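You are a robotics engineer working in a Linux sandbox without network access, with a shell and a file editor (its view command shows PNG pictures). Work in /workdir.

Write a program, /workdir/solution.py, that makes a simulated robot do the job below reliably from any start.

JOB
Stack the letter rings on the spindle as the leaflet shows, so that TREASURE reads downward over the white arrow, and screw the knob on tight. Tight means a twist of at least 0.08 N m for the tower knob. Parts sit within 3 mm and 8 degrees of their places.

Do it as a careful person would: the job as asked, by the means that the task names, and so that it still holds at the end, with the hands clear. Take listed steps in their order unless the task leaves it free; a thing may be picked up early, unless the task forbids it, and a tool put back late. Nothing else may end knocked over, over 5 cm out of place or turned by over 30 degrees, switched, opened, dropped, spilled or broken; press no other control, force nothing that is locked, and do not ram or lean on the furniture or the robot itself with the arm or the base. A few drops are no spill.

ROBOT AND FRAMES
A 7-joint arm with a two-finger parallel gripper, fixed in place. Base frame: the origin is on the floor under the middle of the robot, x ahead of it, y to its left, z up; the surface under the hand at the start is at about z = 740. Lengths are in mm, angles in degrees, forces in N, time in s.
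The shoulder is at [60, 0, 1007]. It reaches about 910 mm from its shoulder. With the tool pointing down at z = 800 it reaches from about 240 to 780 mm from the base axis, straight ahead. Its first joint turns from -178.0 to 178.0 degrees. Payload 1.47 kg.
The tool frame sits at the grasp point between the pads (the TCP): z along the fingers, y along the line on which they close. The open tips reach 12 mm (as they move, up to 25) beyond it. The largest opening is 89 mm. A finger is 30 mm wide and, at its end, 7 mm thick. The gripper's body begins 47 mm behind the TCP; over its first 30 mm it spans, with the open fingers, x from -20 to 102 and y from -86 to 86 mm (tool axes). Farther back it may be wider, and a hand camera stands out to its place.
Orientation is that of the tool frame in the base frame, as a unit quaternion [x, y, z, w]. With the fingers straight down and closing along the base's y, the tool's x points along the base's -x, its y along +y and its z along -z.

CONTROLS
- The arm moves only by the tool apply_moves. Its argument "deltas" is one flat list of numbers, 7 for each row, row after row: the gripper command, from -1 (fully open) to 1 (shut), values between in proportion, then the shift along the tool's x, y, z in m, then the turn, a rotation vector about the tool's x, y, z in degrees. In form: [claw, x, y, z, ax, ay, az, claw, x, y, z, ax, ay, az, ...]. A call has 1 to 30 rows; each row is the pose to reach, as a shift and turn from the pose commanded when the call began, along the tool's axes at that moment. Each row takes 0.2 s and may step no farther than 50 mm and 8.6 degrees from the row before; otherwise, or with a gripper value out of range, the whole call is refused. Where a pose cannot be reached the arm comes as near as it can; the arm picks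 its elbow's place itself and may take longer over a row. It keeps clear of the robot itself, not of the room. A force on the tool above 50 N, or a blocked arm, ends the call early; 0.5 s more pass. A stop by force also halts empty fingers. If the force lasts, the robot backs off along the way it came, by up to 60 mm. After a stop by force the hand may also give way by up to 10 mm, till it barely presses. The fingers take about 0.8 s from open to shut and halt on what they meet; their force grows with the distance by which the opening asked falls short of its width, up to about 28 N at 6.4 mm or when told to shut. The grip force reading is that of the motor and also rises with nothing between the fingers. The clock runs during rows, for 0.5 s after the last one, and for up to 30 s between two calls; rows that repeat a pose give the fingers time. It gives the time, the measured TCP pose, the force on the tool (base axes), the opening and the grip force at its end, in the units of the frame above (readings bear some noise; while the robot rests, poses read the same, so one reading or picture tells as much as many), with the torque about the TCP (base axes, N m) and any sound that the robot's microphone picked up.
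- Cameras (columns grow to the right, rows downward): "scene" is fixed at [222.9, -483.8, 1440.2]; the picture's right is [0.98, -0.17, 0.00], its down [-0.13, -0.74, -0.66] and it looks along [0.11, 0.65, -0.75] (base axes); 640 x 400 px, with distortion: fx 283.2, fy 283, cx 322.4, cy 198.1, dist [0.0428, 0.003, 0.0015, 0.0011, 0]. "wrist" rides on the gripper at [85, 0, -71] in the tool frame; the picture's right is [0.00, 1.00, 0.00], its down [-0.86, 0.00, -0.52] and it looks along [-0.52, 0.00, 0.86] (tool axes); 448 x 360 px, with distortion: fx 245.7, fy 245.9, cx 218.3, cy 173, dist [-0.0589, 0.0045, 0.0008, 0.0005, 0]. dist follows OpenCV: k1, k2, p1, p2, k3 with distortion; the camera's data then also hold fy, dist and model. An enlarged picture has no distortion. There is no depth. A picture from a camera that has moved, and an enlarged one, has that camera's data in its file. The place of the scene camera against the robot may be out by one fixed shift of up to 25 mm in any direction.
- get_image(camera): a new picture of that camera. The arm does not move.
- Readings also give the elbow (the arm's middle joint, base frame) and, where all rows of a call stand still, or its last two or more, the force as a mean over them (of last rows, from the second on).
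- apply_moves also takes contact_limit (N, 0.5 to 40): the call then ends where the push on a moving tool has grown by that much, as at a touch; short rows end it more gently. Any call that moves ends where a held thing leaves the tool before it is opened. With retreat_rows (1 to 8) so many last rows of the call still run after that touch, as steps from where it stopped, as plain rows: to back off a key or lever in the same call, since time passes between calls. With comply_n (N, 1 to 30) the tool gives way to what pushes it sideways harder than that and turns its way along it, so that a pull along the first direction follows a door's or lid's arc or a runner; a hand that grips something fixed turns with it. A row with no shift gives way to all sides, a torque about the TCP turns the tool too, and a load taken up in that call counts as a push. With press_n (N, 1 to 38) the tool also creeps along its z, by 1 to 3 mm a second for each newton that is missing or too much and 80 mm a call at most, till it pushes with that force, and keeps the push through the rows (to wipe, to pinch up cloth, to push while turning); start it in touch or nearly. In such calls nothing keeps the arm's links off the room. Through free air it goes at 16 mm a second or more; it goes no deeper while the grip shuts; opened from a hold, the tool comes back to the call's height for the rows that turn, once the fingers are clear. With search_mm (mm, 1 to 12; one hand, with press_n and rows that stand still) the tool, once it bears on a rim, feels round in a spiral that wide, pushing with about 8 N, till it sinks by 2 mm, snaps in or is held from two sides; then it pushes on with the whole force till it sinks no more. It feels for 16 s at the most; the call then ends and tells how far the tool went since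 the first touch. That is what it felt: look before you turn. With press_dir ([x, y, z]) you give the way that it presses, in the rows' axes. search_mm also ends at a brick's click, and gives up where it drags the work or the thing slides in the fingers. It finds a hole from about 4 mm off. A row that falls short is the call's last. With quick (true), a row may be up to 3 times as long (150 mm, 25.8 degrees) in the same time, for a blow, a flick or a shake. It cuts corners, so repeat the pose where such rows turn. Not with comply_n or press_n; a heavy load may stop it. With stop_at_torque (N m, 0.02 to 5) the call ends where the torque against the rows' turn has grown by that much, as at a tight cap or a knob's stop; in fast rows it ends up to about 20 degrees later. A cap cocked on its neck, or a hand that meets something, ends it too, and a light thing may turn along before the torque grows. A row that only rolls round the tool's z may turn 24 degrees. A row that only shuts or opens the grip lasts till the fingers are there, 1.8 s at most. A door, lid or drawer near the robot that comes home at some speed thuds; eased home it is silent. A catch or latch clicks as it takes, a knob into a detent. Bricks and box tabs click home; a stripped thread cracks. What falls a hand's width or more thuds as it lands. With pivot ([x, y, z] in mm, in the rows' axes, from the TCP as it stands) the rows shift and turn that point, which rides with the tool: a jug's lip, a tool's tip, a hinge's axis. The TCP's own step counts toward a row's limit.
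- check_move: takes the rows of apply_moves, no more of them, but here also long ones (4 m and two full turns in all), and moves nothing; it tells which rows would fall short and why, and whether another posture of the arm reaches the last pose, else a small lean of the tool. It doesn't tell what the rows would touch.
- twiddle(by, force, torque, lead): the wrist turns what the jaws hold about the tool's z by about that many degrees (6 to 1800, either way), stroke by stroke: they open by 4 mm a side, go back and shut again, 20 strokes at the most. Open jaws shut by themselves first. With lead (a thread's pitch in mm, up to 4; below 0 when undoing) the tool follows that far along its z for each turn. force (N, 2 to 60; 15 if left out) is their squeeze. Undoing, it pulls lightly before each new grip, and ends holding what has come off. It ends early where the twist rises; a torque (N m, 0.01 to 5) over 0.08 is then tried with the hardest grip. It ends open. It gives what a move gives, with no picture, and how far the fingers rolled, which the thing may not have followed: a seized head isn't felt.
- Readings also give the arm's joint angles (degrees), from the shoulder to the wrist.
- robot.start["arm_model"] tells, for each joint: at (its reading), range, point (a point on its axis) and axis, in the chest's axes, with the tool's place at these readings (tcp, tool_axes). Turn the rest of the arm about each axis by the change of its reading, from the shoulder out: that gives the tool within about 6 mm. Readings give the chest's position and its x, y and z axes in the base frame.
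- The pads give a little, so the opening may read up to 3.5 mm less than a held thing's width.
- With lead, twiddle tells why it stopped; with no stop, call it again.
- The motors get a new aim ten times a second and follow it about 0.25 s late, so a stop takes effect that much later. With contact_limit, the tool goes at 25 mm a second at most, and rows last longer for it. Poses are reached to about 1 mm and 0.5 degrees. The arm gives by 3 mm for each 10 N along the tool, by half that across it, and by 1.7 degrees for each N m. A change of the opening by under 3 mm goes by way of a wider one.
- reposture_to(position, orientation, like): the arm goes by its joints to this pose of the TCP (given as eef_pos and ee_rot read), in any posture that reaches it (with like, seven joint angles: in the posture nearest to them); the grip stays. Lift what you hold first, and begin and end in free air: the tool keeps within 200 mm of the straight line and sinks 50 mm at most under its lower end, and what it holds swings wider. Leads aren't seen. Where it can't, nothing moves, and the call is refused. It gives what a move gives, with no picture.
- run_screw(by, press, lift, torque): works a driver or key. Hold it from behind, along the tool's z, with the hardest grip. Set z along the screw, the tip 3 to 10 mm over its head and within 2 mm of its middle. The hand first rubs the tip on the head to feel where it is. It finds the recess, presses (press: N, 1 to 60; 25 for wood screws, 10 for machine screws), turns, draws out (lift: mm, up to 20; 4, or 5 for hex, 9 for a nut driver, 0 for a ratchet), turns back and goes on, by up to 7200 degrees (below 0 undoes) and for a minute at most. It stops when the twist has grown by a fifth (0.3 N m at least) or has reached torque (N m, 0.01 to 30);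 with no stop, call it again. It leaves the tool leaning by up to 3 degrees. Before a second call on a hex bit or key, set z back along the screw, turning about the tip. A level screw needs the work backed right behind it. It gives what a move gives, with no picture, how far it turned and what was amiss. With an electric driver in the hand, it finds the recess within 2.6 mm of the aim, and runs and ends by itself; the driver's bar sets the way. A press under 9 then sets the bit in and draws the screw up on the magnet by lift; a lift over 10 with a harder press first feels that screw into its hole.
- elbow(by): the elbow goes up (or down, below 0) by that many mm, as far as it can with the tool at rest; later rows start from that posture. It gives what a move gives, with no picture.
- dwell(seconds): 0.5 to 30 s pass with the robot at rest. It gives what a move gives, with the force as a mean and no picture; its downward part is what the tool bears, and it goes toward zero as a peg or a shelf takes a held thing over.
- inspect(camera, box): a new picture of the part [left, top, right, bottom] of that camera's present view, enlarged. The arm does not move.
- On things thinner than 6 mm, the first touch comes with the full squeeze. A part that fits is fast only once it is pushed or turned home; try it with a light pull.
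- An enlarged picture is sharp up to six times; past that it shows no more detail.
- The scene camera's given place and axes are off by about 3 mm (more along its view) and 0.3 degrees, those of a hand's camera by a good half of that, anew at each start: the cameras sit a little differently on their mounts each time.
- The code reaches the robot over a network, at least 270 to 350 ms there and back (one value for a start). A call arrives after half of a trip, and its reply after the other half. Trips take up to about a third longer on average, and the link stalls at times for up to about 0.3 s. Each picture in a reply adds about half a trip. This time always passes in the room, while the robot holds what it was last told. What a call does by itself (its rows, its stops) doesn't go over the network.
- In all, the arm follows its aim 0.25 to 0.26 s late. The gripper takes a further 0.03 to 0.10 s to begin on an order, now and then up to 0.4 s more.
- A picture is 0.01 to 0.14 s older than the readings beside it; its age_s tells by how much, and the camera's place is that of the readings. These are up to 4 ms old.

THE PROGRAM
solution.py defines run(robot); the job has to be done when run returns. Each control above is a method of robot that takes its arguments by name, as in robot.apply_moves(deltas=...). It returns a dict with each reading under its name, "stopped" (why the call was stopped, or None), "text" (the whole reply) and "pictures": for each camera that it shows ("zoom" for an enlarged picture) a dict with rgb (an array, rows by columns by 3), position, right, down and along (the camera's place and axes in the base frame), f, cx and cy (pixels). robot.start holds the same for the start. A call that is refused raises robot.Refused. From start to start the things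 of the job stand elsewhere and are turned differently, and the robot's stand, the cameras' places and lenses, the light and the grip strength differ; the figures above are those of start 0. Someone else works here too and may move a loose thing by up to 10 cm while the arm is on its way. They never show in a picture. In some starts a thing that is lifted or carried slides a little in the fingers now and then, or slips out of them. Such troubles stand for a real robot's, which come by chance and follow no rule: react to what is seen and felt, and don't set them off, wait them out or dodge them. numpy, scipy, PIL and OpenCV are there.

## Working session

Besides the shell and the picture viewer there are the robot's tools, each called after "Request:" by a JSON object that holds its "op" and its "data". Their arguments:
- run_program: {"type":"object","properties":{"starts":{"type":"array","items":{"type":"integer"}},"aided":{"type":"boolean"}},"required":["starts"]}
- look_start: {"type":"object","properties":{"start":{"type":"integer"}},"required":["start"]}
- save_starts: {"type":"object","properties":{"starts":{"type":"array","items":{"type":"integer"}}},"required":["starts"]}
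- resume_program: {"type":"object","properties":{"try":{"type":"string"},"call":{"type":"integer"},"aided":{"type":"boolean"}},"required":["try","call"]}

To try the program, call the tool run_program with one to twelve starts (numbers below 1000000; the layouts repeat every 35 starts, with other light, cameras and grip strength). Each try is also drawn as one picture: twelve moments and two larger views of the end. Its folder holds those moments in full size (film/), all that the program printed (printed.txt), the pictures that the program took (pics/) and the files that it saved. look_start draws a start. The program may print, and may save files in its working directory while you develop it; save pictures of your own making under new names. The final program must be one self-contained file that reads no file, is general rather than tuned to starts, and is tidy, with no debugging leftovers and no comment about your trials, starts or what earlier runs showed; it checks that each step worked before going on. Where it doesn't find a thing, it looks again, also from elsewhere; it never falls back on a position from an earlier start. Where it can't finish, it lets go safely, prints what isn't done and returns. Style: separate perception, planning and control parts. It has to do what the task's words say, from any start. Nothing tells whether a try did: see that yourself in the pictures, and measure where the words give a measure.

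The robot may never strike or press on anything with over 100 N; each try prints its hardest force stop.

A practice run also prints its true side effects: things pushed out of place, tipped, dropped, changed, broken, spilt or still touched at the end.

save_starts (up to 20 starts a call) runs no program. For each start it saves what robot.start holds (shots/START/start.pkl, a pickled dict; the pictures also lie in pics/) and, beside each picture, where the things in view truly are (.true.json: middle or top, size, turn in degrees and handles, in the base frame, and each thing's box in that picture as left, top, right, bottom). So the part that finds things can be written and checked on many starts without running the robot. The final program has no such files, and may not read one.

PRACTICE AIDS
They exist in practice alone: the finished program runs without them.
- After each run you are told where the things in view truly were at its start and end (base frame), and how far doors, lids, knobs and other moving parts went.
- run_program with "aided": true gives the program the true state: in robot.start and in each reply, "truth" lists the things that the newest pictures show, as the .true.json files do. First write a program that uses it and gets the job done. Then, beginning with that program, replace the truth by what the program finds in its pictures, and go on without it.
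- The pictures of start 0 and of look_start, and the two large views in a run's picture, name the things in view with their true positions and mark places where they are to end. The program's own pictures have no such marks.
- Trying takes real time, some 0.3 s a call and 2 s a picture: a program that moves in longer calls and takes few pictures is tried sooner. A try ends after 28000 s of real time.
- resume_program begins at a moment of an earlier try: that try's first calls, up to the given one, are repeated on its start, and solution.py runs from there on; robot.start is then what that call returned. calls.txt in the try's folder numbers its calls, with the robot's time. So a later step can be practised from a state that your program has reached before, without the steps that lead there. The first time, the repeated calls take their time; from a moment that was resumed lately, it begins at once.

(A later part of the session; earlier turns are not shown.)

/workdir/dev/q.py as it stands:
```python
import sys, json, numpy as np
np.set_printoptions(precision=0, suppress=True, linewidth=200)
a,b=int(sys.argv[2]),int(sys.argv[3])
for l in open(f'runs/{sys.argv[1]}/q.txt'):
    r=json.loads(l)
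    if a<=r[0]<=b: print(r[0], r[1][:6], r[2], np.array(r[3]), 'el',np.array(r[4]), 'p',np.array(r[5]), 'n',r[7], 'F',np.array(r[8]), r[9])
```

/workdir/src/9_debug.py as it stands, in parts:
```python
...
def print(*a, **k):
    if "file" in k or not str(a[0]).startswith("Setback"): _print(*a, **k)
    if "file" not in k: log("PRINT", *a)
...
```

```bash
cd /workdir; cat src/2_perception.py
```

```text
# =====================================================================================================================
# Perception
# =====================================================================================================================

NO_CORRECTION = np.zeros(6)


class View:
    """A picture with its camera. mount corrects the camera's given pose: a shift and a turn along its own axes.

    whole is the view of which this one is an enlarged part."""

    def __init__(self, picture, mount=NO_CORRECTION, whole=None):
        self.picture, self.whole = picture, whole
        axes = np.column_stack([picture["right"], picture["down"], picture["along"]])
        self.camera = Pose(picture["position"], axes) * Pose(mount[:3], turn(mount[3:]))
        self.focal = np.array([picture["f"], picture.get("fy") or picture["f"]])
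        self.centre = np.array([picture["cx"], picture["cy"]])
        self.distortion = np.zeros(5) if picture.get("dist") is None else np.asarray(picture["dist"], float)
        self.size = np.array(np.shape(picture["rgb"])[1::-1])

    def rgb(self):
        return np.asarray(self.picture["rgb"], np.float32)

    def grey(self):
        return self.rgb.mean(axis=2)

    def shade(self):
        """The logarithm of each pixel's colour against that of the table, which fills most of a whole picture."""
        whole = self.whole or self
        bright = whole.grey >= 0.6 * np.percentile(whole.grey, 90)
        return np.log((self.rgb + 12) / (np.median(whole.rgb[bright], axis=0) + 12))

    def tint(self):
        return self.shade - self.shade.mean(axis=2, keepdims=True)

    def project(self, points):
        local = self.camera.inverse()(points)
        depth = np.maximum(local[..., 2], 1e-3)
        x, y = np.clip(local[..., 0] / depth, -2, 2), np.clip(local[..., 1] / depth, -2, 2)
        k1, k2, p1, p2, k3 = self.distortion
        r2 = x * x + y * y
        gain = 1 + r2 * (k1 + r2 * (k2 + r2 * k3))
        bent = [x * gain + 2 * p1 * x * y + p2 * (r2 + 2 * x * x), y * gain + 2 * p2 * x * y + p1 * (r2 + 2 * y * y)]
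        return np.stack(bent, axis=-1) * self.focal + self.centre

    def at_height(self, pixels, z):
        """Where the rays through these pixels reach the height z."""
        ideal = cv2.undistortPoints(((pixels - self.centre) / self.focal)[:, None], np.eye(3), self.distortion)[:, 0]
        rays = np.column_stack([ideal, np.ones(len(ideal))]) @ self.camera.R.T
        return self.camera.p + rays * ((z - self.camera.p[2]) / np.minimum(rays[:, 2:], -1e-3))

    def shows(self, points, border=0):
        pixels = self.project(points)
        return np.all((pixels >= border) & (pixels <= self.size - 1 - border), axis=-1)

    def sample(self, image, points):
        """The values of an image of this view at a two-dimensional array of points."""
        pixels = self.project(points).astype(np.float32)
        return cv2.remap(image, pixels[..., 0], pixels[..., 1], cv2.INTER_LINEAR, borderMode=cv2.BORDER_REPLICATE)

    def box_round(self, point, radius):
        """The part of the picture to enlarge for a ball round this point."""
        depth = max(self.camera.inverse()(point)[2], radius)
        half = self.size / 2 * np.clip(radius * self.focal[0] / depth / (self.size[1] / 2), 1 / 6, 1)
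        middle = np.clip(self.project(point), half, self.size - half)
        return [int(round(v)) for v in (*(middle - half), *(middle + half))]


def grid(half_x, half_y, step):
    """A level grid of points round the origin; rows run along y and columns along x."""
    nx, ny = int(round(half_x / step)), int(round(half_y / step))
    x, y = np.meshgrid(np.arange(-nx, nx + 1) * step, np.arange(-ny, ny + 1) * step)
    return np.stack([x, y, np.zeros_like(x)], axis=-1)


def hue_of(rgb):
    logs = np.log(np.array(rgb, float) + 12)
    return (logs - logs.mean()) / np.linalg.norm(logs - logs.mean())


# ---- Where things may lie --------------------------------------------------------------------------------------------

MAP_STEP = 2.5


def band_mean(image, inner, outer):
    """For each cell of a table map, the mean over the cells that lie between these distances from it."""
    distance = np.linalg.norm(grid(outer, outer, MAP_STEP), axis=-1)
    kernel = ((distance >= inner) & (distance <= outer)).astype(np.float32)
    return cv2.filter2D(image, -1, kernel / kernel.sum())


def likely_places(view, names):
    """For each named thing, the points of the table that look like it, as (score, point) with the best first."""
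    points = grid(650, 1000, MAP_STEP) + [350, 0, TABLE_Z + RING_HEIGHT]
    seen = view.shows(points, border=3)
    tint, dark = view.sample(view.tint, points), -view.sample(view.shade, points).mean(axis=2)
    colourful = np.linalg.norm(tint, axis=2)
    unlike_table = np.minimum(colourful / 0.2 + np.maximum(dark - 0.3, 0) / 0.4, 1)

    def coloured_as(rgb, spread):
        along = tint @ hue_of(rgb).astype(np.float32)
        return np.minimum(colourful / 0.14, 1) * (along > colourful * np.cos(np.radians(spread)))

    found = {}
    for name in names:
        if name == KNOB:
            black = np.clip((dark - 0.25) / 0.3, 0, 1) * (colourful < 0.2)
            score = band_mean(black, 0, 13) - band_mean(unlike_table, 24, 32)
        elif name == BASE:
            brown = coloured_as(BASE_RGB, 35) * (dark > 0.1)
            score = band_mean(brown, 26, 52) - band_mean(brown, 80, 100)
        else:
            score = band_mean(coloured_as(RINGS[name][0], 32), 8, 22) - band_mean(unlike_table, 31, 39)
        score = np.where(seen, score, 0)
        peaks = (score > 0.3) & (score == maximum_filter(score, 41 if name == BASE else 17))
        found[name] = sorted(zip(score[peaks], points[peaks]), key=lambda place: -place[0])[:3]
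    return found


def middle_of_work(view):
    """Roughly the middle of the scattered rings, or None."""
    best = [places[0][1] for places in likely_places(view, RINGS).values() if places]
    return np.median(best, axis=0) if len(best) >= 3 else None


# ---- Rings -----------------------------------------------------------------------------------------------------------

FACE_STEP, CELL_STEP = 2 / 3, 0.2
LETTER_FRAMES = [Pose.level(toward(k * LETTER_PITCH) * LETTER_RADIUS + UP * RING_HEIGHT / 2, k * LETTER_PITCH)
                 * Pose([0, 0, 0], [[0, 1, 0], [1, 0, 0], [0, 0, -1]]) for k in range(11)]
LETTER_POINTS = np.array([frame.p for frame in LETTER_FRAMES])

# How far a fit may leave its first guess: x, y, z, and the turns about these axes.
LYING = np.array([20, 20, 0.01, 0.01, 0.01, 20])
LOOSE = np.array([20, 20, 20, 10, 10, 20])


def ink(letter, points, softness):
    """How much of a letter's print lies at these points of its own frame, from 0 to 1."""
    xy = points[..., :2]
    distance = np.full(xy.shape[:-1], np.inf)
    for stroke in FONT[letter].split(";"):
        corners = np.array(stroke.split(), float).reshape(-1, 2) / 10
        for a, b in zip(corners, corners[1:]):
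            along = np.clip((xy - a) @ (b - a) / ((b - a) @ (b - a)), 0, 1)
            distance = np.minimum(distance, np.linalg.norm(xy - a - along[..., None] * (b - a), axis=-1))
    inside = np.minimum(0.66 - distance, 3.36 - np.abs(xy[..., 1]))
    return np.clip(inside / softness + 0.5, 0, 1).astype(np.float32)


@functools.cache
def letter_template(letter):
    return ink(letter, grid(4.6 if letter == "W" else 3.8, 4.2, CELL_STEP), 0.5)


@functools.cache
def face_template(name):
    """The print on a ring's face, with a mean of zero over the lettered band, and the mask of that band."""
    _, letters, lightness = RINGS[name]
    points = grid(22, 22, FACE_STEP)
    face = sum(ink(letter, frame.inverse()(points), 1.2) for letter, frame in zip(letters, LETTER_FRAMES))
    band = (np.abs(np.linalg.norm(points, axis=-1) - LETTER_RADIUS) < 4).astype(np.float32)
    face = lightness * band * (face - face[band > 0].mean())
    return face / np.linalg.norm(face), band


def match_face(view, name, guess, reach, spin):
    """The pose within reach (mm) and spin (degrees) of the guess at which the ring's print fits best."""
    face, band = face_template(name)
    points = grid(22 + reach, 22 + reach, FACE_STEP) + UP * RING_HEIGHT / 2
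    patch = view.sample(view.grey, guess(points))
    patch = cv2.GaussianBlur(patch, (0, 0), 0.6) - cv2.GaussianBlur(patch, (0, 0), 3)
    patch /= np.sqrt(cv2.GaussianBlur(patch * patch, (0, 0), 4) + 9)
    energy = np.sqrt(np.maximum(cv2.matchTemplate(patch * patch, band, cv2.TM_CCORR), 1))
    half = len(face) // 2
    matches = []
    for angle in np.arange(-spin, spin + 1, 3.0):
        turned = cv2.warpAffine(face, cv2.getRotationMatrix2D((half, half), -angle, 1), face.shape)
        _, score, _, (column, row) = cv2.minMaxLoc(cv2.matchTemplate(patch, turned, cv2.TM_CCORR) / energy)
        matches.append((score, angle, column, row))
    _, angle, column, row = max(matches)
    return guess * Pose.level(points[row + half, column + half] * [1, 1, 0], angle)


def summit(scores):
    """The best score of a square table, and its offset in cells from the table's middle, finer than a cell."""
    _, best, _, (column, row) = cv2.minMaxLoc(scores)
    if not (0 < row < len(scores) - 1 and 0 < column < len(scores) - 1):
        return 0.0, np.zeros(2)
    sides = np.array([scores[row, [column - 1, column + 1]], scores[[row - 1, row + 1], column]])
    fraction = (sides[:, 1] - sides[:, 0]) / (2 * (2 * best - sides.sum(axis=1)) + 1e-9)
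    return best, np.array([column, row]) + fraction - len(scores) // 2


def find_letters(view, name, pose):
    """The letters that show close to where this pose puts them: their points on the ring and their pixels."""
    _, letters, lightness = RINGS[name]
    points, pixels = [], []
    for letter, frame in zip(letters, LETTER_FRAMES):
        template = letter_template(letter)
        half = np.array(template.shape[::-1]) // 2 * CELL_STEP + 1.6
        cell = view.sample(view.grey, (pose * frame)(grid(*half, CELL_STEP)))
        score, offset = summit(lightness * cv2.matchTemplate(cell, template, cv2.TM_CCOEFF_NORMED))
        if score > 0.7:
            points.append(frame.p)
            pixels.append(view.project((pose * frame)([*offset * CELL_STEP, 0])))
    return np.array(points), np.array(pixels)


def read_ring(view, name, guess, freedom=LYING, reach=10.0, spin=180.0):
    """The pose of the named ring near the guess, by its letters; None if they aren't seen there."""
    first = pose = match_face(view, name, guess, reach, spin)
    for _ in range(3):
        points, pixels = find_letters(view, name, pose)
        if len(points) < 4:
            return None

        def misfit(change):
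            errors = view.project(first.moved(change[:3], change[3:])(points)) - pixels
            return np.r_[errors.ravel() / 0.3, change / freedom]

        change = least_squares(misfit, np.zeros(6), loss="soft_l1").x
        pose = first.moved(change[:3], change[3:])
    return pose if len(points) >= 7 else None


def calibrate_mount(name, sightings):
    """The hand camera's correction and the ring's pose, from (view, pose) sightings of one ring from several sides.

    None if the sightings don't agree."""
    first = sightings[0][1]
    letters = [(view.picture, *find_letters(view, name, pose)) for view, pose in sightings]
    expected = np.array([2.5, 2.5, 2.5, 0.2, 0.2, 0.2, 20, 20, 1, 20])

    def ring(values):
        return first.moved(values[6:9], values[9] * UP)

    def errors(values):
        return np.concatenate([(View(picture, values[:6]).project(ring(values)(points)) - pixels).ravel()
                               for picture, points, pixels in letters])

    values = least_squares(lambda v: np.r_[errors(v) / 1.0, v / expected], np.zeros(10)).x
    return (values[:6], ring(values)) if np.sqrt(np.mean(errors(values) ** 2)) < 1.2 else None


# ---- Knob and base ---------------------------------------------------------------------------------------------------

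def fit_outline(view, pose, outline, reaches, turns, tolerance=0.7):
    """Slide a level pose, and turn it if it turns, till its outline lies on edges that are darker inside.

    outline(pose) gives points and their outward directions. Also tells which points found their edge."""
    image = np.log(view.grey + 12)
    for reach in reaches:
        points, outward = outline(pose)
        offsets = np.arange(-reach - 1.5, reach + 1.51, 0.1)
        lines = view.sample(image, points[:, None] + outward[:, None] * offsets[:, None])
        slopes = gaussian_filter1d(lines, 4, axis=1, order=1)[:, 15:-15] * 10
        found = offsets[15:-15][slopes.argmax(axis=1)]
        clear = (slopes.max(axis=1) > 0.08) & view.shows(points, border=2)
        lever = np.radians(np.cross(points - pose.p, outward)[:, 2]) * turns
        effect = np.column_stack([outward[:, :2], lever])
        change = np.zeros(3)
        for loss in ("soft_l1", "cauchy"):
            change = least_squares(lambda c: np.r_[(effect @ c - found)[clear], 0.02 * c], change,
                                   loss=loss, f_scale=0.3).x
        pose = pose.moved([*change[:2], 0], change[2] * UP)
    return pose, clear & (np.abs(effect @ change - found) < tolerance)


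def read_knob(view, guess, reach=8.0, headings=np.arange(0.0, 360.0, 5.0)):
    """The pose of an upright knob near the guess and at its height, by its outline on these sides; or None."""
    outward = toward(headings)

    def outline(pose):
        rim = pose.p + outward * KNOB_RADIUS
        near = np.sum((view.camera.p - rim) * outward, axis=1) > 0
        return rim + np.where(near, -1, 1)[:, None] * UP * (KNOB_HEIGHT / 2 - KNOB_BEVEL), outward

    pose, fits = fit_outline(view, Pose.level(guess.p), outline, (reach, 3, 1.5), turns=False, tolerance=1.0)
    top = view.sample(view.rgb, pose.p + grid(9, 9, 1.0) + UP * KNOB_HEIGHT / 2)
    logs = np.log(np.median(top, axis=(0, 1)) + 12)
    return pose if fits.mean() > 0.4 and np.ptp(logs) < 0.4 else None


def arrow_contrast(view, pose, stacked):
    """How much brighter than the wood beside it the place of the base's arrow is; zero behind the tower."""
    along = np.arange(39.0, 49.0)
    eye = pose.inverse()(view.camera.p)
    sight = np.linspace([along.mean(), 0, 0], eye, 100)
    radius = np.select([sight[:, 2] < stacked * RING_HEIGHT, sight[:, 2] < SPINDLE_TOP], [RING_RADIUS, SPINDLE_RADIUS + 3])
    if np.any(np.hypot(sight[:, 0], sight[:, 1]) < radius):
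        return 0.0
    points = np.stack(np.broadcast_arrays(along, np.array([[-11], [-1.5], [1.5], [11]]), 0), axis=-1)
    logs = np.log(view.sample(view.rgb, pose(points)).min(axis=2) + 12)
    return float(np.median(logs[1:3].max(axis=0) - logs[[0, 3]].max(axis=0)))


def match_square(view, guess, reach):
    """The pose within reach of the guess at which a square of the base's size best covers something brown."""
    step = 2.0
    points = grid(76 + reach, 76 + reach, step)
    logs = np.log(view.sample(view.rgb, guess(points)) + 12)
    brown = logs @ hue_of(BASE_RGB).astype(np.float32)
    brown = np.clip((brown - np.percentile(brown, 30)) / 0.15, 0, 1).astype(np.float32)
    cells = grid(76, 76, step)
    half = len(cells) // 2
    matches = []
    for angle in np.arange(-45.0, 45.0, 3.0):
        extent = np.abs(cells @ turn(angle * UP)).max(axis=-1)
        kernel = np.where(extent < BASE_HALF, extent > 30, -1.0 * (extent < BASE_HALF + 16)).astype(np.float32)
        _, score, _, (column, row) = cv2.minMaxLoc(cv2.matchTemplate(brown, kernel, cv2.TM_CCORR))
        matches.append((score, angle, column, row))
    _, angle, column, row = max(matches)
    return guess * Pose.level(points[row + half, column + half], angle)


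def read_base(view, guess, stacked, reach=0.0):
    """The base's pose by the edges of its top, or None. Without a reach the guess has to be right to a few mm.

    Where the arrow is hidden, the heading is the one nearest to the guess. Also tells whether the arrow showed."""
    pose = match_square(view, guess, reach) if reach else guess
    outward = np.repeat(toward(np.arange(4) * 90.0), 24, axis=0)
    rim = outward * BASE_HALF + np.cross(UP, outward) * np.tile(np.linspace(-48, 48, 24), 4)[:, None] - UP
    stands_out = outward @ pose.inverse()(view.camera.p) < BASE_HALF

    def outline(pose):
        return pose(rim[stands_out]), outward[stands_out] @ pose.R.T

    pose, fits = fit_outline(view, pose, outline, (7, 3, 1.5), turns=True)
    if np.min(np.abs(outward[stands_out][fits, :2]).sum(axis=0)) < 12:
        return None, False
    choices = [pose * Pose.level([0, 0, 0], quarter * 90) for quarter in range(4)]
    contrasts = [arrow_contrast(view, choice, stacked) for choice in choices]
    if contrasts[0] < 0.3 and max(contrasts) > 0.45:
        return choices[int(np.argmax(contrasts))], True
    return pose, contrasts[0] >= 0.3


# ---- Things that have fallen -----------------------------------------------------------------------------------------

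def colour_mask(view, name):
    """The pixels that have the colour of this ring or of the knob."""
    colourful, dark = np.linalg.norm(view.tint, axis=2), -view.shade.mean(axis=2)
    if name == KNOB:
        # Its sharp edges and ribs tell the knob from its own shadow.
        sharp = np.abs(cv2.GaussianBlur(dark, (0, 0), 1) - cv2.GaussianBlur(dark, (0, 0), 2)) > 0.03
        ribbed = binary_erosion(binary_fill_holes(binary_dilation(sharp, iterations=3)), iterations=4)
        return ribbed & (dark > 0.3) & (colourful < 0.15)
    hue = hue_of(RINGS[name][0]).astype(np.float32)
    least = 0.25 + 0.3 * dark if hue @ hue_of(BASE_RGB) > np.cos(np.radians(30)) else 0.1
    return (view.tint @ hue > colourful * np.cos(np.radians(17))) & (colourful > least)


def patches_of(view, name):
    """Where there are patches of this thing's colour that have about its size, however it lies."""
    radius, height = size_of(name)
    mask = cv2.morphologyEx(np.uint8(colour_mask(view, name)), cv2.MORPH_CLOSE, np.ones((3, 3)))
    _, _, stats, middles = cv2.connectedComponentsWithStats(mask)
    points = view.at_height(middles, TABLE_Z + height)
    sizes = stats[:, cv2.CC_STAT_AREA] * (view.camera.inverse()(points)[:, 2] / view.focal[0] / radius) ** 2 / np.pi
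    return [point for point, size in zip(points[1:], sizes[1:]) if (0.5 if name == KNOB else 0.15) < size < 3]


def fit_cylinder(views, name, point):
    """The pose near this point whose outline best covers the thing's colour in all views, or None.

    Which of its two ends the pose's z points to is left open."""
    radius, height = size_of(name)
    circle = toward(np.arange(0.0, 360.0, 15.0)) * radius
    rims = np.vstack([circle + UP * height / 2, circle - UP * height / 2])
    masks = [cv2.resize(np.float32(colour_mask(view, name)), None, fx=0.5, fy=0.5, interpolation=cv2.INTER_AREA)
             for view in views]

    def pose_of(values):
        return Pose(point + values[:3], turn([values[3], values[4], 0]))

    def cover(values, scale=1.0):
        """How many pixels of the thing's colour lie within the outlines, and how many pixels in all."""
        counts = np.zeros(2)
        for view, mask in zip(views, masks):
            corners = cv2.convexHull(np.int32(8 * view.project(pose_of(values)(scale * rims)) - 4))
            outline = cv2.fillConvexPoly(np.zeros(mask.shape, np.uint8), corners, 255, cv2.LINE_AA, 4)
            counts += np.vdot(outline, mask) / 255, outline.sum() / 255
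        return counts

    def misfit(values):
        return cover(values) @ [-1, 0.35]

    def refine(first, steps):
        simplex = first + np.vstack([np.zeros(len(first)), np.diag(steps)])
        return minimize(misfit, first, method="Nelder-Mead",
                        options={"initial_simplex": simplex, "xatol": 0.3, "fatol": np.inf})

    place = refine(np.zeros(5), [12, 12, 12, 5, 5]).x[:3]
    guesses = [np.r_[place, tilt * toward(heading)[:2]] for tilt in (10, 35, 60, 90) for heading in range(0, 360, 20)]
    best = min((refine(guess, [4, 4, 4, 12, 12]) for guess in sorted(guesses, key=misfit)[:4]), key=lambda fit: fit.fun).x
    inside, around = cover(best), cover(best, 1.4) - cover(best)
    return pose_of(best) if inside[0] > 0.55 * inside[1] and around[0] < 0.3 * around[1] else None


def faces_camera(view, pose):
    """The cosine between a pose's z and the way to the camera."""
    return float(pose.R[:, 2] @ (view.camera.p - pose.p) / np.linalg.norm(view.camera.p - pose.p))


def looks_like_top(view, name, pose):
    """Whether the end of the thing that the pose's z points to is its top: lettered on a ring, closed on the knob."""
    def circles(*radii):
        points = np.multiply.outer(radii, toward(np.arange(0.0, 360.0, 2.0))) + UP * size_of(name)[1] / 2
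        return np.log(view.sample(view.grey, pose(points)) + 12)

    if name == KNOB:
        return np.median(circles(7, 9)) - np.percentile(circles(1, 2, 3), 35) < 0.3
    band = circles(16, 17.5, 19)
    return np.percentile(np.abs(band - gaussian_filter1d(band, 6, axis=1, mode="wrap")), 60) > 0.05


def read_fallen(views, name, point, expected_top=UP):
    """The pose of a ring or the knob that lies near this point in any way, from views of several sides; or None.

    Where neither of its ends shows, its top is taken to be the one that is nearer to the expected direction."""
    pose = fit_cylinder(views, name, point)
    if pose is None or pose.p[2] - half_height(name, pose) < TABLE_Z - 6:
        return None
    ends = [pose, pose * Pose([0, 0, 0], turn([180, 0, 0]))]
    votes = sum(sign * faces_camera(view, end) * (1 if looks_like_top(view, name, end) else -1)
                for sign, end in zip((1, -1), ends) for view in views if 0.3 < faces_camera(view, end) < 0.99)
    return ends[int((votes or pose.R[:, 2] @ expected_top) < 0)]


# ---- Leaflet ---------------------------------------------------------------------------------------------------------

def on_leaflet(places):
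    right, up = np.array(places, float).T
    return np.column_stack([LEAFLET_SLOPE * up, -right, up])


def read_leaflet(view):
    """The leaflet's pose and the colours of its rings from the bottom up; None if it isn't wholly in view."""
    rows = [up for _, up in LEAFLET_BARS]
    printed = on_leaflet([(right, up) for right in (-143, -124, -88, -69) for up in rows]
                         + [(right, 24) for right in (-184, -160, -135, -80, -55, -32)]
                         + [(right, up) for right in (85, 160) for up in (18, 40, 64, 87)])
    blank = on_leaflet([(right, up) for right in (-160, -52, 10) for up in rows]
                       + [(right, 3) for right in (-170, -110, -50, 90, 150)] + [(-140, 224), (-72, 224)]
                       + [(right, up) for right in (67, 178) for up in (20, 52, 85)] + [(90, 104), (155, 104)])
    points = np.vstack([printed, blank])
    weights = np.r_[np.full(len(printed), 1 / len(printed)), np.full(len(blank), -1 / len(blank))]
    colourful = np.minimum(np.linalg.norm(view.tint, axis=2) / 0.25, 1)
    smooth = cv2.GaussianBlur(colourful, (0, 0), 1.5)

    def scores(origins, heading):
        placed = origins[:, None] + points @ turn(heading * UP).T
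        return (view.sample(smooth, placed) * view.shows(placed)) @ weights

    anchor = on_leaflet([(-124, rows[2])])[0]
    pixels = np.argwhere(smooth[::3, ::3] > 0.9)[:, ::-1] * 3.0
    if not len(pixels):
        return None
    anchors = view.at_height(pixels, TABLE_Z + anchor[2])
    trials = []
    for heading in heading_of(view.camera.R[:, 2]) + np.arange(-80, 81, 4):
        origins = anchors - turn(heading * UP) @ anchor
        values = scores(origins, heading)
        trials.append((values.max(), *origins[values.argmax(), :2], heading))
    first = np.array(max(trials)[1:])
    fit = minimize(lambda v: -scores(np.array([[v[0], v[1], TABLE_Z]]), v[2])[0], first, method="Nelder-Mead",
                   options={"initial_simplex": first + np.vstack([np.zeros(3), np.diag([5, 5, 2])])})
    pose = Pose.level([*fit.x[:2], TABLE_Z], fit.x[2])
    bars = np.array([pose(on_leaflet([(right + side, up) for side in (-36, -28, -20, 20, 28, 36)]))
                     for right, up in LEAFLET_BARS])
    if -fit.fun < 0.65 or not view.shows(bars, border=2).all():
        return None
    tints = np.median(view.sample(view.tint, bars), axis=1)
    likeness = tints / np.linalg.norm(tints, axis=1, keepdims=True) @ np.array([hue_of(r[0]) for r in RINGS.values()]).T
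    slots, colours = linear_sum_assignment(-likeness)
    return (pose, [list(RINGS)[c] for c in colours]) if likeness[slots, colours].min() > 0.85 else None
```

```bash
cd /workdir; cat src/9_debug.py; cat lg.sh sm.sh; ls runs | tail -30; nproc; free -g
```

```text
# ---------------- development only
import time, pickle, sys, json
_q = open('q.txt', 'w', buffering=1)
np.set_printoptions(precision=1, suppress=True, linewidth=200)
_log = open("log.txt", "w", buffering=1)
class Spy:
    def __init__(s, robot):
        s.r = robot; s.start = robot.start; s.Refused = robot.Refused; s.n = 0; s.t = 0; s.t0 = time.time(); s.truth = {}
    def __getattr__(s, name):
        f = getattr(s.r, name)
        def call(**kw):
            s.n += 1
            try: r = f(**kw)
            except s.Refused as e:
                log("REFUSED", name, e); raise
            if "t" in r:
                s.t = r["t"]
                _q.write(json.dumps([s.n, name, r["t"], r["joint angles"], r["elbow"], r["eef_pos"], r["ee_rot"], len(kw.get("deltas", [])) // 7, r["contact_force"], r["opening"]]) + "\n")
            if "the tool went since the first touch" in r: log("SEARCH", r["the tool went since the first touch"])
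            if r.get("stopped"): log("STOP", r["stopped"][:70], r.get("eef_pos"), r.get("contact_force"), r.get("moment"), r.get("opening"))
            for k in r:
                if "sound" in k or "heard" in k or "microph" in k: log("SOUND", k, r[k])
            if "leant" in r.get("text", ""): log("STOP LEANT", [l for l in r["text"].split("\n") if "leant" in l])
            if name in ("reposture_to", "elbow"): log("POSTURE", name, r["joint angles"], r["text"].split("\n")[-1][:60])
            if name == "check_move" and "short" in r["text"]: log("CHECK", r["text"][:160])
            if name == "get_image" and "truth" in r: s.truth = r["truth"]
            if r.get("pictures"): s.pic = s.n
            return r
        return call
def log(*a):
    print(f"[{SPY.n} t{SPY.t:.0f} w{time.time()-SPY.t0:.0f}]", *a, file=_log)
def show(v):
    if isinstance(v, Pose): return f"P{v.p} h{v.heading:.1f} t{v.tilt:.1f}"
    if isinstance(v, Stance): return f"S{v.point} s{v.swivel:.0f} l{v.lean:.0f}"
    if isinstance(v, (tuple, list)): return "(" + ", ".join(map(show, v[:8])) + ")"
    if isinstance(v, View): return ""
    if isinstance(v, float): return f"{v:.3f}"
    if isinstance(v, np.ndarray): return np.array2string(v, precision=2)
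    return str(v)
def near(p):
    T = [(np.linalg.norm(np.array(t["centre"]) - p), t) for t in (SPY.truth or []) if "base" not in t["name"]]
    if not T: return ""
    d, t = min(T, key=lambda x: x[0])
    return f"TRUE {t['centre']} h{wrap(t['yaw']-90):.0f} t{t['tilt']}" if d < 25 else ""
def trace(owner, name, args=()):
    f = getattr(owner, name) if not isinstance(owner, dict) else owner[name]
    def g(*a, **k):
        r = f(*a, **k)
        extra = near(r.p) if isinstance(r, Pose) else ""
        if name == "read_base": extra = str([(t["centre"], wrap(t["yaw"]-90)) for t in SPY.truth if "base" in t["name"]] or "")
        log(name, *[show(a[i]) for i in args if i < len(a)], "->", show(r), extra)
        return r
    if isinstance(owner, dict): owner[name] = g
    else: setattr(owner, name, g)
for n, a in (("read_ring", (1,)), ("read_knob", (1,)), ("read_base", ()), ("read_leaflet", ()), ("read_fallen", (1,)), ("calibrate_mount", (0,))): trace(globals(), n, a)
for n, a in (("choose", ()), ("take", (1,)), ("holds", ()), ("lower_ring", (1,)), ("find_shaft", ()), ("stack_rings", (1,)), ("examine", (1, 2)), ("knob_in_hand", ()), ("resists_pull", (1,)), ("stance_to_seat", ())): trace(Job, n, a)
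_pd = Arm.press_down
def _press(self, force, **o):
    z = self.stance.point; _pd(self, force, **o); log("press", o, z, "->", self.stance.point, self.reading["contact_force"])
Arm.press_down = _press
for n, a in (("roll", (1,)), ("wrench", ())): trace(Arm, n, a)
_ta = Job.torque_after
def _after(self, angle):
    r = _ta(self, angle)
    if SPY.truth:
        self.eye.view(); log("torque_after", angle, f"{r:.3f} screwed {self.screwed:.0f}", [(t["name"][:12], t["centre"][2], t["yaw"]) for t in SPY.truth if "knob" in t["name"] or "base" in t["name"] or t["centre"][2] > 860])
    else: log("torque_after", angle, f"{r:.3f} screwed {self.screwed:.0f}")
    return r
Job.torque_after = _after
_print = print
def print(*a, **k):
    if "file" in k or not str(a[0]).startswith("Setback"): _print(*a, **k)
    if "file" not in k: log("PRINT", *a)
def run(robot):
    global SPY
    SPY = Spy(robot)
    Job(SPY).run()
    log("END")
#!/bin/bash
# compact event log of a try
grep -E "PRINT|STOP|SOUND|SEARCH|REFUSED|CHECK|None|False|choose${2:+|$2}" runs/$1/log.txt | grep -v "stack_ring\|read_leaflet" | sed 's/ t0.0//g; s/stopped in row//; s/the force on the tool changed by as much as was ask[e]*/F/; s/PRINT Setback while trying to/!!/; s/ w[0-9]*\]/]/; s/  */ /g' | cut -c1-${W:-135}
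#!/bin/bash
# setbacks and tightening of the tries of a run
for d in runs/$1_start*; do s=${d#runs/}; echo "== $s: $(grep torque_after $d/log.txt | sed -E "s/.*torque_after [0-9]+ (-?[0-9.]+).*'tower knob', [0-9.]+, (-?[0-9]+).*'code tower b', [0-9.]+, (-?[0-9]+).*/\1:\2:\3/; s/.*torque_after [0-9]+ (-?[0-9.]+) screwed.*/\1/; s/0\.([0-9][0-9])[0-9]/.\1/" | tr '\n' ' ')"
W=125 ./lg.sh $s "read_fallen.*t[1-9][0-9]" | grep -v "choose\|resists.*True\|SEARCH\|: F\|read_ring.*None\|read_base.*False\|roll \|STOP.*torque\|it sank\|Done\|holds -> False\|!!.*held thing\|not where it was\|read_knob.*None"; done
021_start15
021_start2
021_start3
021_start4
021_start6
021_start7
021_start8
021_start9
022_start1
022_start13
022_start19
022_start2
022_start4
022_start6
022_start7
022_start9
023_start19
024_start7
025_start10
025_start12
025_start14
025_start16
025_start17
025_start18
025_start19
025_start20
025_start21
025_start22
025_start23
025_start5
2
               total        used        free      shared  buff/cache   available
Mem:               3           0           3           0           0           3
Swap:              0           0           0
```

```bash
cd /workdir; awk -F'[[ ]' '$2>=80 && $2<=135' runs/025_start10/log.txt | cut -c1-220; python dev/q.py 025_start10 96 116
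```

```text
[81 t166 w253] read_ring purple -> P[294.8 354.8 746.5] h138.2 t0.0 TRUE [295.0, 354.0, 746.0] h139 t0
[81 t166 w254] choose -> (S[294.8 354.8 746.5] s-53 l40, S[595.5 250.3 771.5] s20 l40) 
[85 t173 w259] read_ring purple -> P[294.9 354.7 746.5] h138.2 t0.0 TRUE [295.0, 354.0, 746.0] h139 t0
[90 t183 w267] read_ring purple -> P[295.3 354.6 746.5] h138.2 t0.0 TRUE [295.0, 354.0, 746.0] h139 t0
[93 t190 w271] holds -> True 
[93 t190 w271] take purple -> True 
[96 t195 w277] read_base -> (P[595.6 250.5 765. ] h179.9 t0.0, True) [([595.0, 250.0, 811.0], -180.0)]
[100 t199 w285] read_ring purple -> P[594.8 249.4 898.4] h178.9 t8.5 TRUE [594.0, 249.0, 899.0] h-180 t9
[100 t199 w285] PRINT Setback while trying to stack the purple ring: the ring has tilted in the fingers
[101 t203 w287] holds -> True 
[103 t205 w290] REFUSED reposture_to it found no way there; nothing moved
[104 t207 w292] POSTURE elbow [-139.8, -23.5, 142.7, 76.2, -135.5, -56.0, 128.5] chest axes: [[1.0, 0.0, 0.0], [0.0, 1.0, 0.0], [0.0, 0.0, 1.
[107 t215 w301] PRINT Setback while clearing the hand: the arm fell short of its aim
[107 t215 w301] holds -> True 
[109 t218 w304] PRINT Setback while clearing the hand: the arm fell short of its aim
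[110 t220 w306] SOUND heard thud
[113 t232 w314] POSTURE reposture_to [47.7, -5.7, 7.3, 104.9, 0.7, 80.7, -0.3] chest axes: [[1.0, 0.0, 0.0], [0.0, 1.0, 0.0], [0.0, 0.0, 1.
[117 t238 w321] read_base -> (P[595.7 250.1 765. ] h179.9 t0.0, True) [([595.0, 250.0, 811.0], -180.0)]
[118 t238 w323] read_ring purple -> None 
[118 t238 w323] read_ring purple -> None 
[118 t238 w324] read_ring purple -> None 
[118 t238 w325] read_ring purple -> None 
[118 t238 w325] read_ring purple -> None 
[118 t238 w326] read_ring purple -> None 
[118 t238 w326] read_ring purple -> None 
[118 t238 w327] read_ring purple -> None 
[118 t238 w327] read_ring purple -> None 
[118 t238 w328] read_ring purple -> None 
[118 t238 w328] read_ring purple -> None 
[121 t250 w339] read_ring purple -> P[306.1 352.7 746.5] h137.1 t0.0 TRUE [306.0, 352.0, 746.0] h137 t0
[121 t250 w341] choose -> (S[306.1 352.7 746.5] s-83 l40, S[595.7 250.1 771.5] s-10 l40) 
[125 t258 w347] read_ring purple -> P[306.3 352.7 746.5] h137.1 t0.0 TRUE [306.0, 352.0, 746.0] h137 t0
[130 t268 w355] read_ring purple -> P[306.3 352.7 746.5] h137.1 t0.0 TRUE [306.0, 352.0, 746.0] h137 t0
[133 t275 w359] holds -> True 
[133 t275 w359] take purple -> True 
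97 apply_ 198.0 [-121.  -39.  115.  105.  -93.  -54.   89.] el [ 204.  150. 1220.] p [592. 246. 928.] n 6 F [0. 0. 0.] 46.2
98 dwell 199.3 [-121.  -39.  115.  105.  -93.  -54.   89.] el [ 204.  150. 1220.] p [592. 246. 928.] n 0 F [-1.  1. -1.] 46.2
101 dwell 202.7 [-121.  -39.  115.  105.  -93.  -54.   89.] el [ 204.  150. 1220.] p [592. 246. 928.] n 0 F [-0.  0.  1.] 46.2
102 apply_ 205.1 [-121.  -38.  104.   79. -108.  -70.  116.] el [ 203.  137. 1230.] p [ 591.  248. 1083.] n 7 F [-1.  0. -0.] 46.2
104 elbow 207.1 [-140.  -24.  143.   76. -136.  -56.  128.] el [ 202.   76. 1257.] p [ 591.  248. 1084.] n 0 F [ 0. -1. -1.] 46.2
105 dwell 208.4 [-140.  -24.  143.   76. -135.  -56.  128.] el [ 202.   76. 1257.] p [ 591.  248. 1083.] n 0 F [ 0. -0.  0.] 46.2
106 apply_ 213.2 [ -61. -112.   50.  127.  -90.  -95.  175.] el [-41. 265. 928.] p [298. 352. 933.] n 15 F [-0. -0. -0.] 46.2
107 dwell 215.0 [ -61. -112.   50.  127.  -90.  -95.  175.] el [-41. 265. 928.] p [298. 352. 933.] n 0 F [-1.  0. -1.] 46.2
108 apply_ 216.4 [ -60. -114.   51.  128.  -89.  -95.  176.] el [-40. 265. 923.] p [299. 351. 923.] n 22 F [-0.  0.  0.] 46.2
109 dwell 218.3 [ -60. -114.   51.  128.  -89.  -95.  176.] el [-40. 265. 923.] p [299. 351. 923.] n 0 F [ 0.  0. -1.] 46.2
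110 apply_ 219.7 [ -60. -113.   52.  128.  -90.  -94.  176.] el [-47. 267. 922.] p [299. 351. 923.] n 3 F [1. 1. 0.] 64.4
111 apply_ 221.2 [ -59. -110.   53.  128.  -92.  -92.  175.] el [-54. 263. 937.] p [300. 351. 930.] n 3 F [-1.  0.  0.] 64.4
112 apply_ 223.6 [ -65.  -86.   43.  108. -108.  -93.  174.] el [ -31.  276. 1065.] p [ 302.  352. 1081.] n 7 F [ 0. -0.  0.] 64.4
113 repost 232.1 [ 48.  -6.   7. 105.   1.  81.  -0.] el [  72.   22. 1304.] p [ 316.  370. 1079.] n 0 F [ 1. -0.  0.] 64.4
114 dwell 233.5 [ 48.  -6.   7. 105.   1.  81.  -0.] el [  72.   22. 1304.] p [ 316.  370. 1079.] n 0 F [-0.  0. -1.] 64.4
115 apply_ 237.6 [ 44.  15. -11. 114. -52.  41.  97.] el [ 154.   79. 1279.] p [593. 250. 925.] n 16 F [-0. -0. -0.] 64.4
```

```bash
cd /workdir; python dev/q.py 025_start10 0 97 | cut -c1-130 | awk 'NR%2==1'
```

```text
2 apply_ 9.3 [-41. -43.  61. 126.   5.  55.  57.] el [ -48.  153. 1236.] p [ 481.  164. 1081.] n 23 F [-1.  1.  0.] 88.7
12 apply_ 31.1 [ 15. -25.   2. 139.   2.  28.  -1.] el [ -13.  -18. 1296.] p [ 518.  140. 1079.] n 8 F [-0.  1.  0.] 88.7
20 apply_ 44.8 [-39.   6. 105. 103. -25.  70.  66.] el [ 106.   26. 1300.] p [ 355.  428. 1084.] n 9 F [ 0. -1.  0.] 88.7
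26 apply_ 53.6 [-30.  40. 104. 104. -29.  71. -29.] el [ 245.  -48. 1238.] p [ 350.  432. 1080.] n 11 F [-0. -1. -1.] 88.7
32 apply_ 63.1 [-42.  72.  87.  90. -35.  71. -70.] el [ 306. -151. 1097.] p [595. 246. 928.] n 13 F [ 1. -1. -0.] 88.7
36 repost 72.2 [ 21.  -6.   4. 105.   0.  81.   0.] el [  82.   10. 1304.] p [ 468.  190. 1079.] n 0 F [-1. -0. -0.] 88.7
38 apply_ 79.4 [ 16.  30.   1.  89.   9.  43. -25.] el [ 243.   57. 1235.] p [701. 225. 931.] n 11 F [ 0. -1. -0.] 64.0
42 apply_ 83.6 [ 17.  29.   1.  90.   8.  42. -24.] el [ 237.   57. 1237.] p [697. 228. 931.] n 3 F [-0.  0.  0.] 64.0
44 dwell 91.3 [ 16.  40.   3.  96.  10.  25. -26.] el [ 279.   70. 1196.] p [695. 230. 798.] n 0 F [ 0.  0. -0.] 64.0
48 apply_ 96.4 [ 15.  44.   4.  94.  10.  24. -28.] el [ 293.   69. 1180.] p [700. 228. 768.] n 5 F [-1.  1. -0.] 64.0
50 apply_ 103.0 [ 20.  -8.  21. 135.  28.  42. -70.] el [  60.   21. 1303.] p [374. 337. 931.] n 19 F [0. 0. 1.] 46.4
52 apply_ 112.0 [ 24.  16.  22. 141.  39.  14. -84.] el [ 168.   69. 1273.] p [368. 337. 768.] n 22 F [ 0. -0.  0.] 46.4
54 apply_ 116.2 [ 23.  -8.  18. 136.  27.  42. -69.] el [  61.   18. 1304.] p [369. 336. 927.] n 9 F [ 0.  0. -0.] 88.5
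58 apply_ 122.7 [ 19. -35.  54. 152.  35.  30.  -2.] el [ -91.   -4. 1266.] p [220. 378. 930.] n 10 F [0. 0. 0.] 88.5
64 apply_ 134.5 [-15. -37.  73. 149.   5.  21.  56.] el [ -88.   92. 1250.] p [365. 331. 929.] n 10 F [-0.  0.  0.] 64.5
68 apply_ 138.6 [-15. -37.  73. 149.   5.  21.  56.] el [ -88.   92. 1250.] p [365. 331. 929.] n 3 F [ 1. -0. -0.] 64.5
70 dwell 146.1 [-45. -40. 109. 151.   6.  -1.  67.] el [ -49.  178. 1217.] p [365. 331. 800.] n 0 F [-1. -0. -1.] 64.5
74 apply_ 151.3 [-15. -37.  73. 149.   3.  21.  57.] el [ -89.   92. 1251.] p [364. 332. 930.] n 8 F [-1.  0. -0.] 64.5
79 apply_ 165.9 [ -2. -36.  55. 140.  -4.  36.  55.] el [ -85.   48. 1263.] p [ 366.  335. 1020.] n 11 F [0. 0. 0.] 88.4
83 dwell 172.8 [  5. -30.  64. 148. -19.  30.  82.] el [ -70.   39. 1273.] p [293. 357. 928.] n 0 F [ 0. -1. -0.] 64.5
87 apply_ 181.8 [-28. -36. 101. 152. -23.   9.  97.] el [ -74.  131. 1239.] p [288. 352. 802.] n 17 F [-0. -0.  0.] 64.5
91 apply_ 185.9 [-30. -36. 101. 152. -23.   9.  97.] el [ -75.  133. 1240.] p [292. 354. 802.] n 3 F [ 1. -1.  0.] 64.5
93 apply_ 190.2 [-37. -41. 110. 151. -21.   3. 100.] el [ -76.  165. 1216.] p [291. 355. 769.] n 3 F [ 0.  0. -0.] 46.2
97 apply_ 198.0 [-121.  -39.  115.  105.  -93.  -54.   89.] el [ 204.  150. 1220.] p [592. 246. 928.] n 6 F [0. 0. 0.] 46.2
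```

```bash
cd /workdir; python - <<'E'
import json,glob,numpy as np
for d in sorted(glob.glob('runs/02[25]_start*')):
    Q=[json.loads(l) for l in open(d+'/q.txt')]
    J=np.array([q[3] for q in Q]); n=sum(q[1]=='reposture_to' for q in Q)
    print(d[5:],len(Q),'T%.0f'%Q[-1][2],'rep',n,'j3 %4.0f %4.0f'%(J[:,2].min(),J[:,2].max()),'j5 %4.0f %4.0f'%(J[:,4].min(),J[:,4].max()),'j6 %4.0f %4.0f'%(J[:,5].min(),J[:,5].max()),'j2 %4.0f %4.0f'%(J[:,1].min(),J[:,1].max()), 'j1 %4.0f %4.0f'%(J[:,0].min(),J[:,0].max()))
E
grep -l REFUSED runs/*/log.txt; grep -h REFUSED runs/*/log.txt | cut -c1-150; python - <<'E'
import pickle,numpy as np
s=pickle.load(open('/workdir/shots/0/start.pkl','rb'))
print(s['arm_model']['range'])
E
```

```text
022_start1 295 T819 rep 5 j3 -113  156 j5 -115  102 j6  -86   92 j2  -63   74 j1 -160   95
022_start13 330 T941 rep 6 j3 -115  150 j5  -67   92 j6  -19   93 j2  -65   68 j1 -134  135
022_start19 235 T675 rep 7 j3 -118  113 j5  -30   45 j6   -8   83 j2  -48   74 j1  -72  140
022_start2 284 T804 rep 5 j3 -124  145 j5  -72   58 j6  -23  104 j2  -59   66 j1 -162   94
022_start4 288 T808 rep 5 j3 -112  158 j5  -88   68 j6   -9   97 j2  -64   81 j1 -117  126
022_start6 279 T741 rep 7 j3 -113  125 j5 -146  102 j6  -71   83 j2  -68   76 j1 -137   87
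022_start7 384 T1049 rep 3 j3 -126  124 j5 -114   75 j6  -21   82 j2  -49   68 j1  -91  138
022_start9 323 T849 rep 4 j3 -119  112 j5  -88  111 j6  -10   85 j2  -50   79 j1  -69  140
025_start10 437 T1204 rep 8 j3 -136  153 j5 -156   61 j6  -95   86 j2 -114   72 j1 -140  160
025_start12 367 T973 rep 6 j3 -114  124 j5 -116   96 j6  -67  106 j2  -42   59 j1 -147  102
025_start14 327 T820 rep 4 j3 -115  111 j5  -91   83 j6   -8   96 j2  -50   87 j1  -72  132
025_start16 330 T825 rep 3 j3 -112  111 j5  -61  106 j6  -25   84 j2  -31   67 j1 -137  113
025_start17 372 T970 rep 7 j3 -161  130 j5  -95   94 j6  -20   84 j2  -41   83 j1 -146  142
025_start18 292 T809 rep 5 j3 -115  116 j5  -84   56 j6   -7   93 j2  -61   77 j1  -78  135
025_start19 331 T901 rep 8 j3 -120  119 j5  -71   57 j6  -20   92 j2  -48   69 j1 -100  143
025_start20 333 T838 rep 4 j3 -142  127 j5  -96   87 j6  -10   96 j2  -68   73 j1 -131  152
025_start21 346 T935 rep 5 j3 -141  153 j5 -108   87 j6  -30   88 j2  -51   67 j1 -136  156
025_start22 332 T850 rep 6 j3 -135  140 j5  -81  133 j6  -65   88 j2  -60   61 j1 -106  148
025_start23 340 T903 rep 3 j3  -58  129 j5 -103   50 j6  -14   90 j2  -65   66 j1  -97   88
025_start5 348 T888 rep 4 j3 -144  135 j5  -97   98 j6  -24   85 j2  -42   73 j1 -142  119
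runs/020_start11/log.txt
runs/020_start2/log.txt
runs/020_start3/log.txt
runs/020_start4/log.txt
runs/020_start6/log.txt
runs/020_start7/log.txt
runs/025_start10/log.txt
[220 t538 w1242] REFUSED apply_moves deltas must be a list of 7 to 210 entries
[212 t500 w1218] REFUSED apply_moves deltas must be a list of 7 to 210 entries
[232 t569 w1281] REFUSED apply_moves deltas must be a list of 7 to 210 entries
[271 t658 w1421] REFUSED apply_moves deltas must be a list of 7 to 210 entries
[444 t1027 w1760] REFUSED apply_moves deltas must be a list of 7 to 210 entries
[195 t471 w1210] REFUSED apply_moves deltas must be a list of 7 to 210 entries
[103 t205 w290] REFUSED reposture_to it found no way there; nothing moved
[[-175.0, 175.0], [-116.0, 118.0], [-175.0, 175.0], [-3.0, 181.0], [-175.0, 175.0], [-95.0, 178.0], [-175.0, 175.0]]
```

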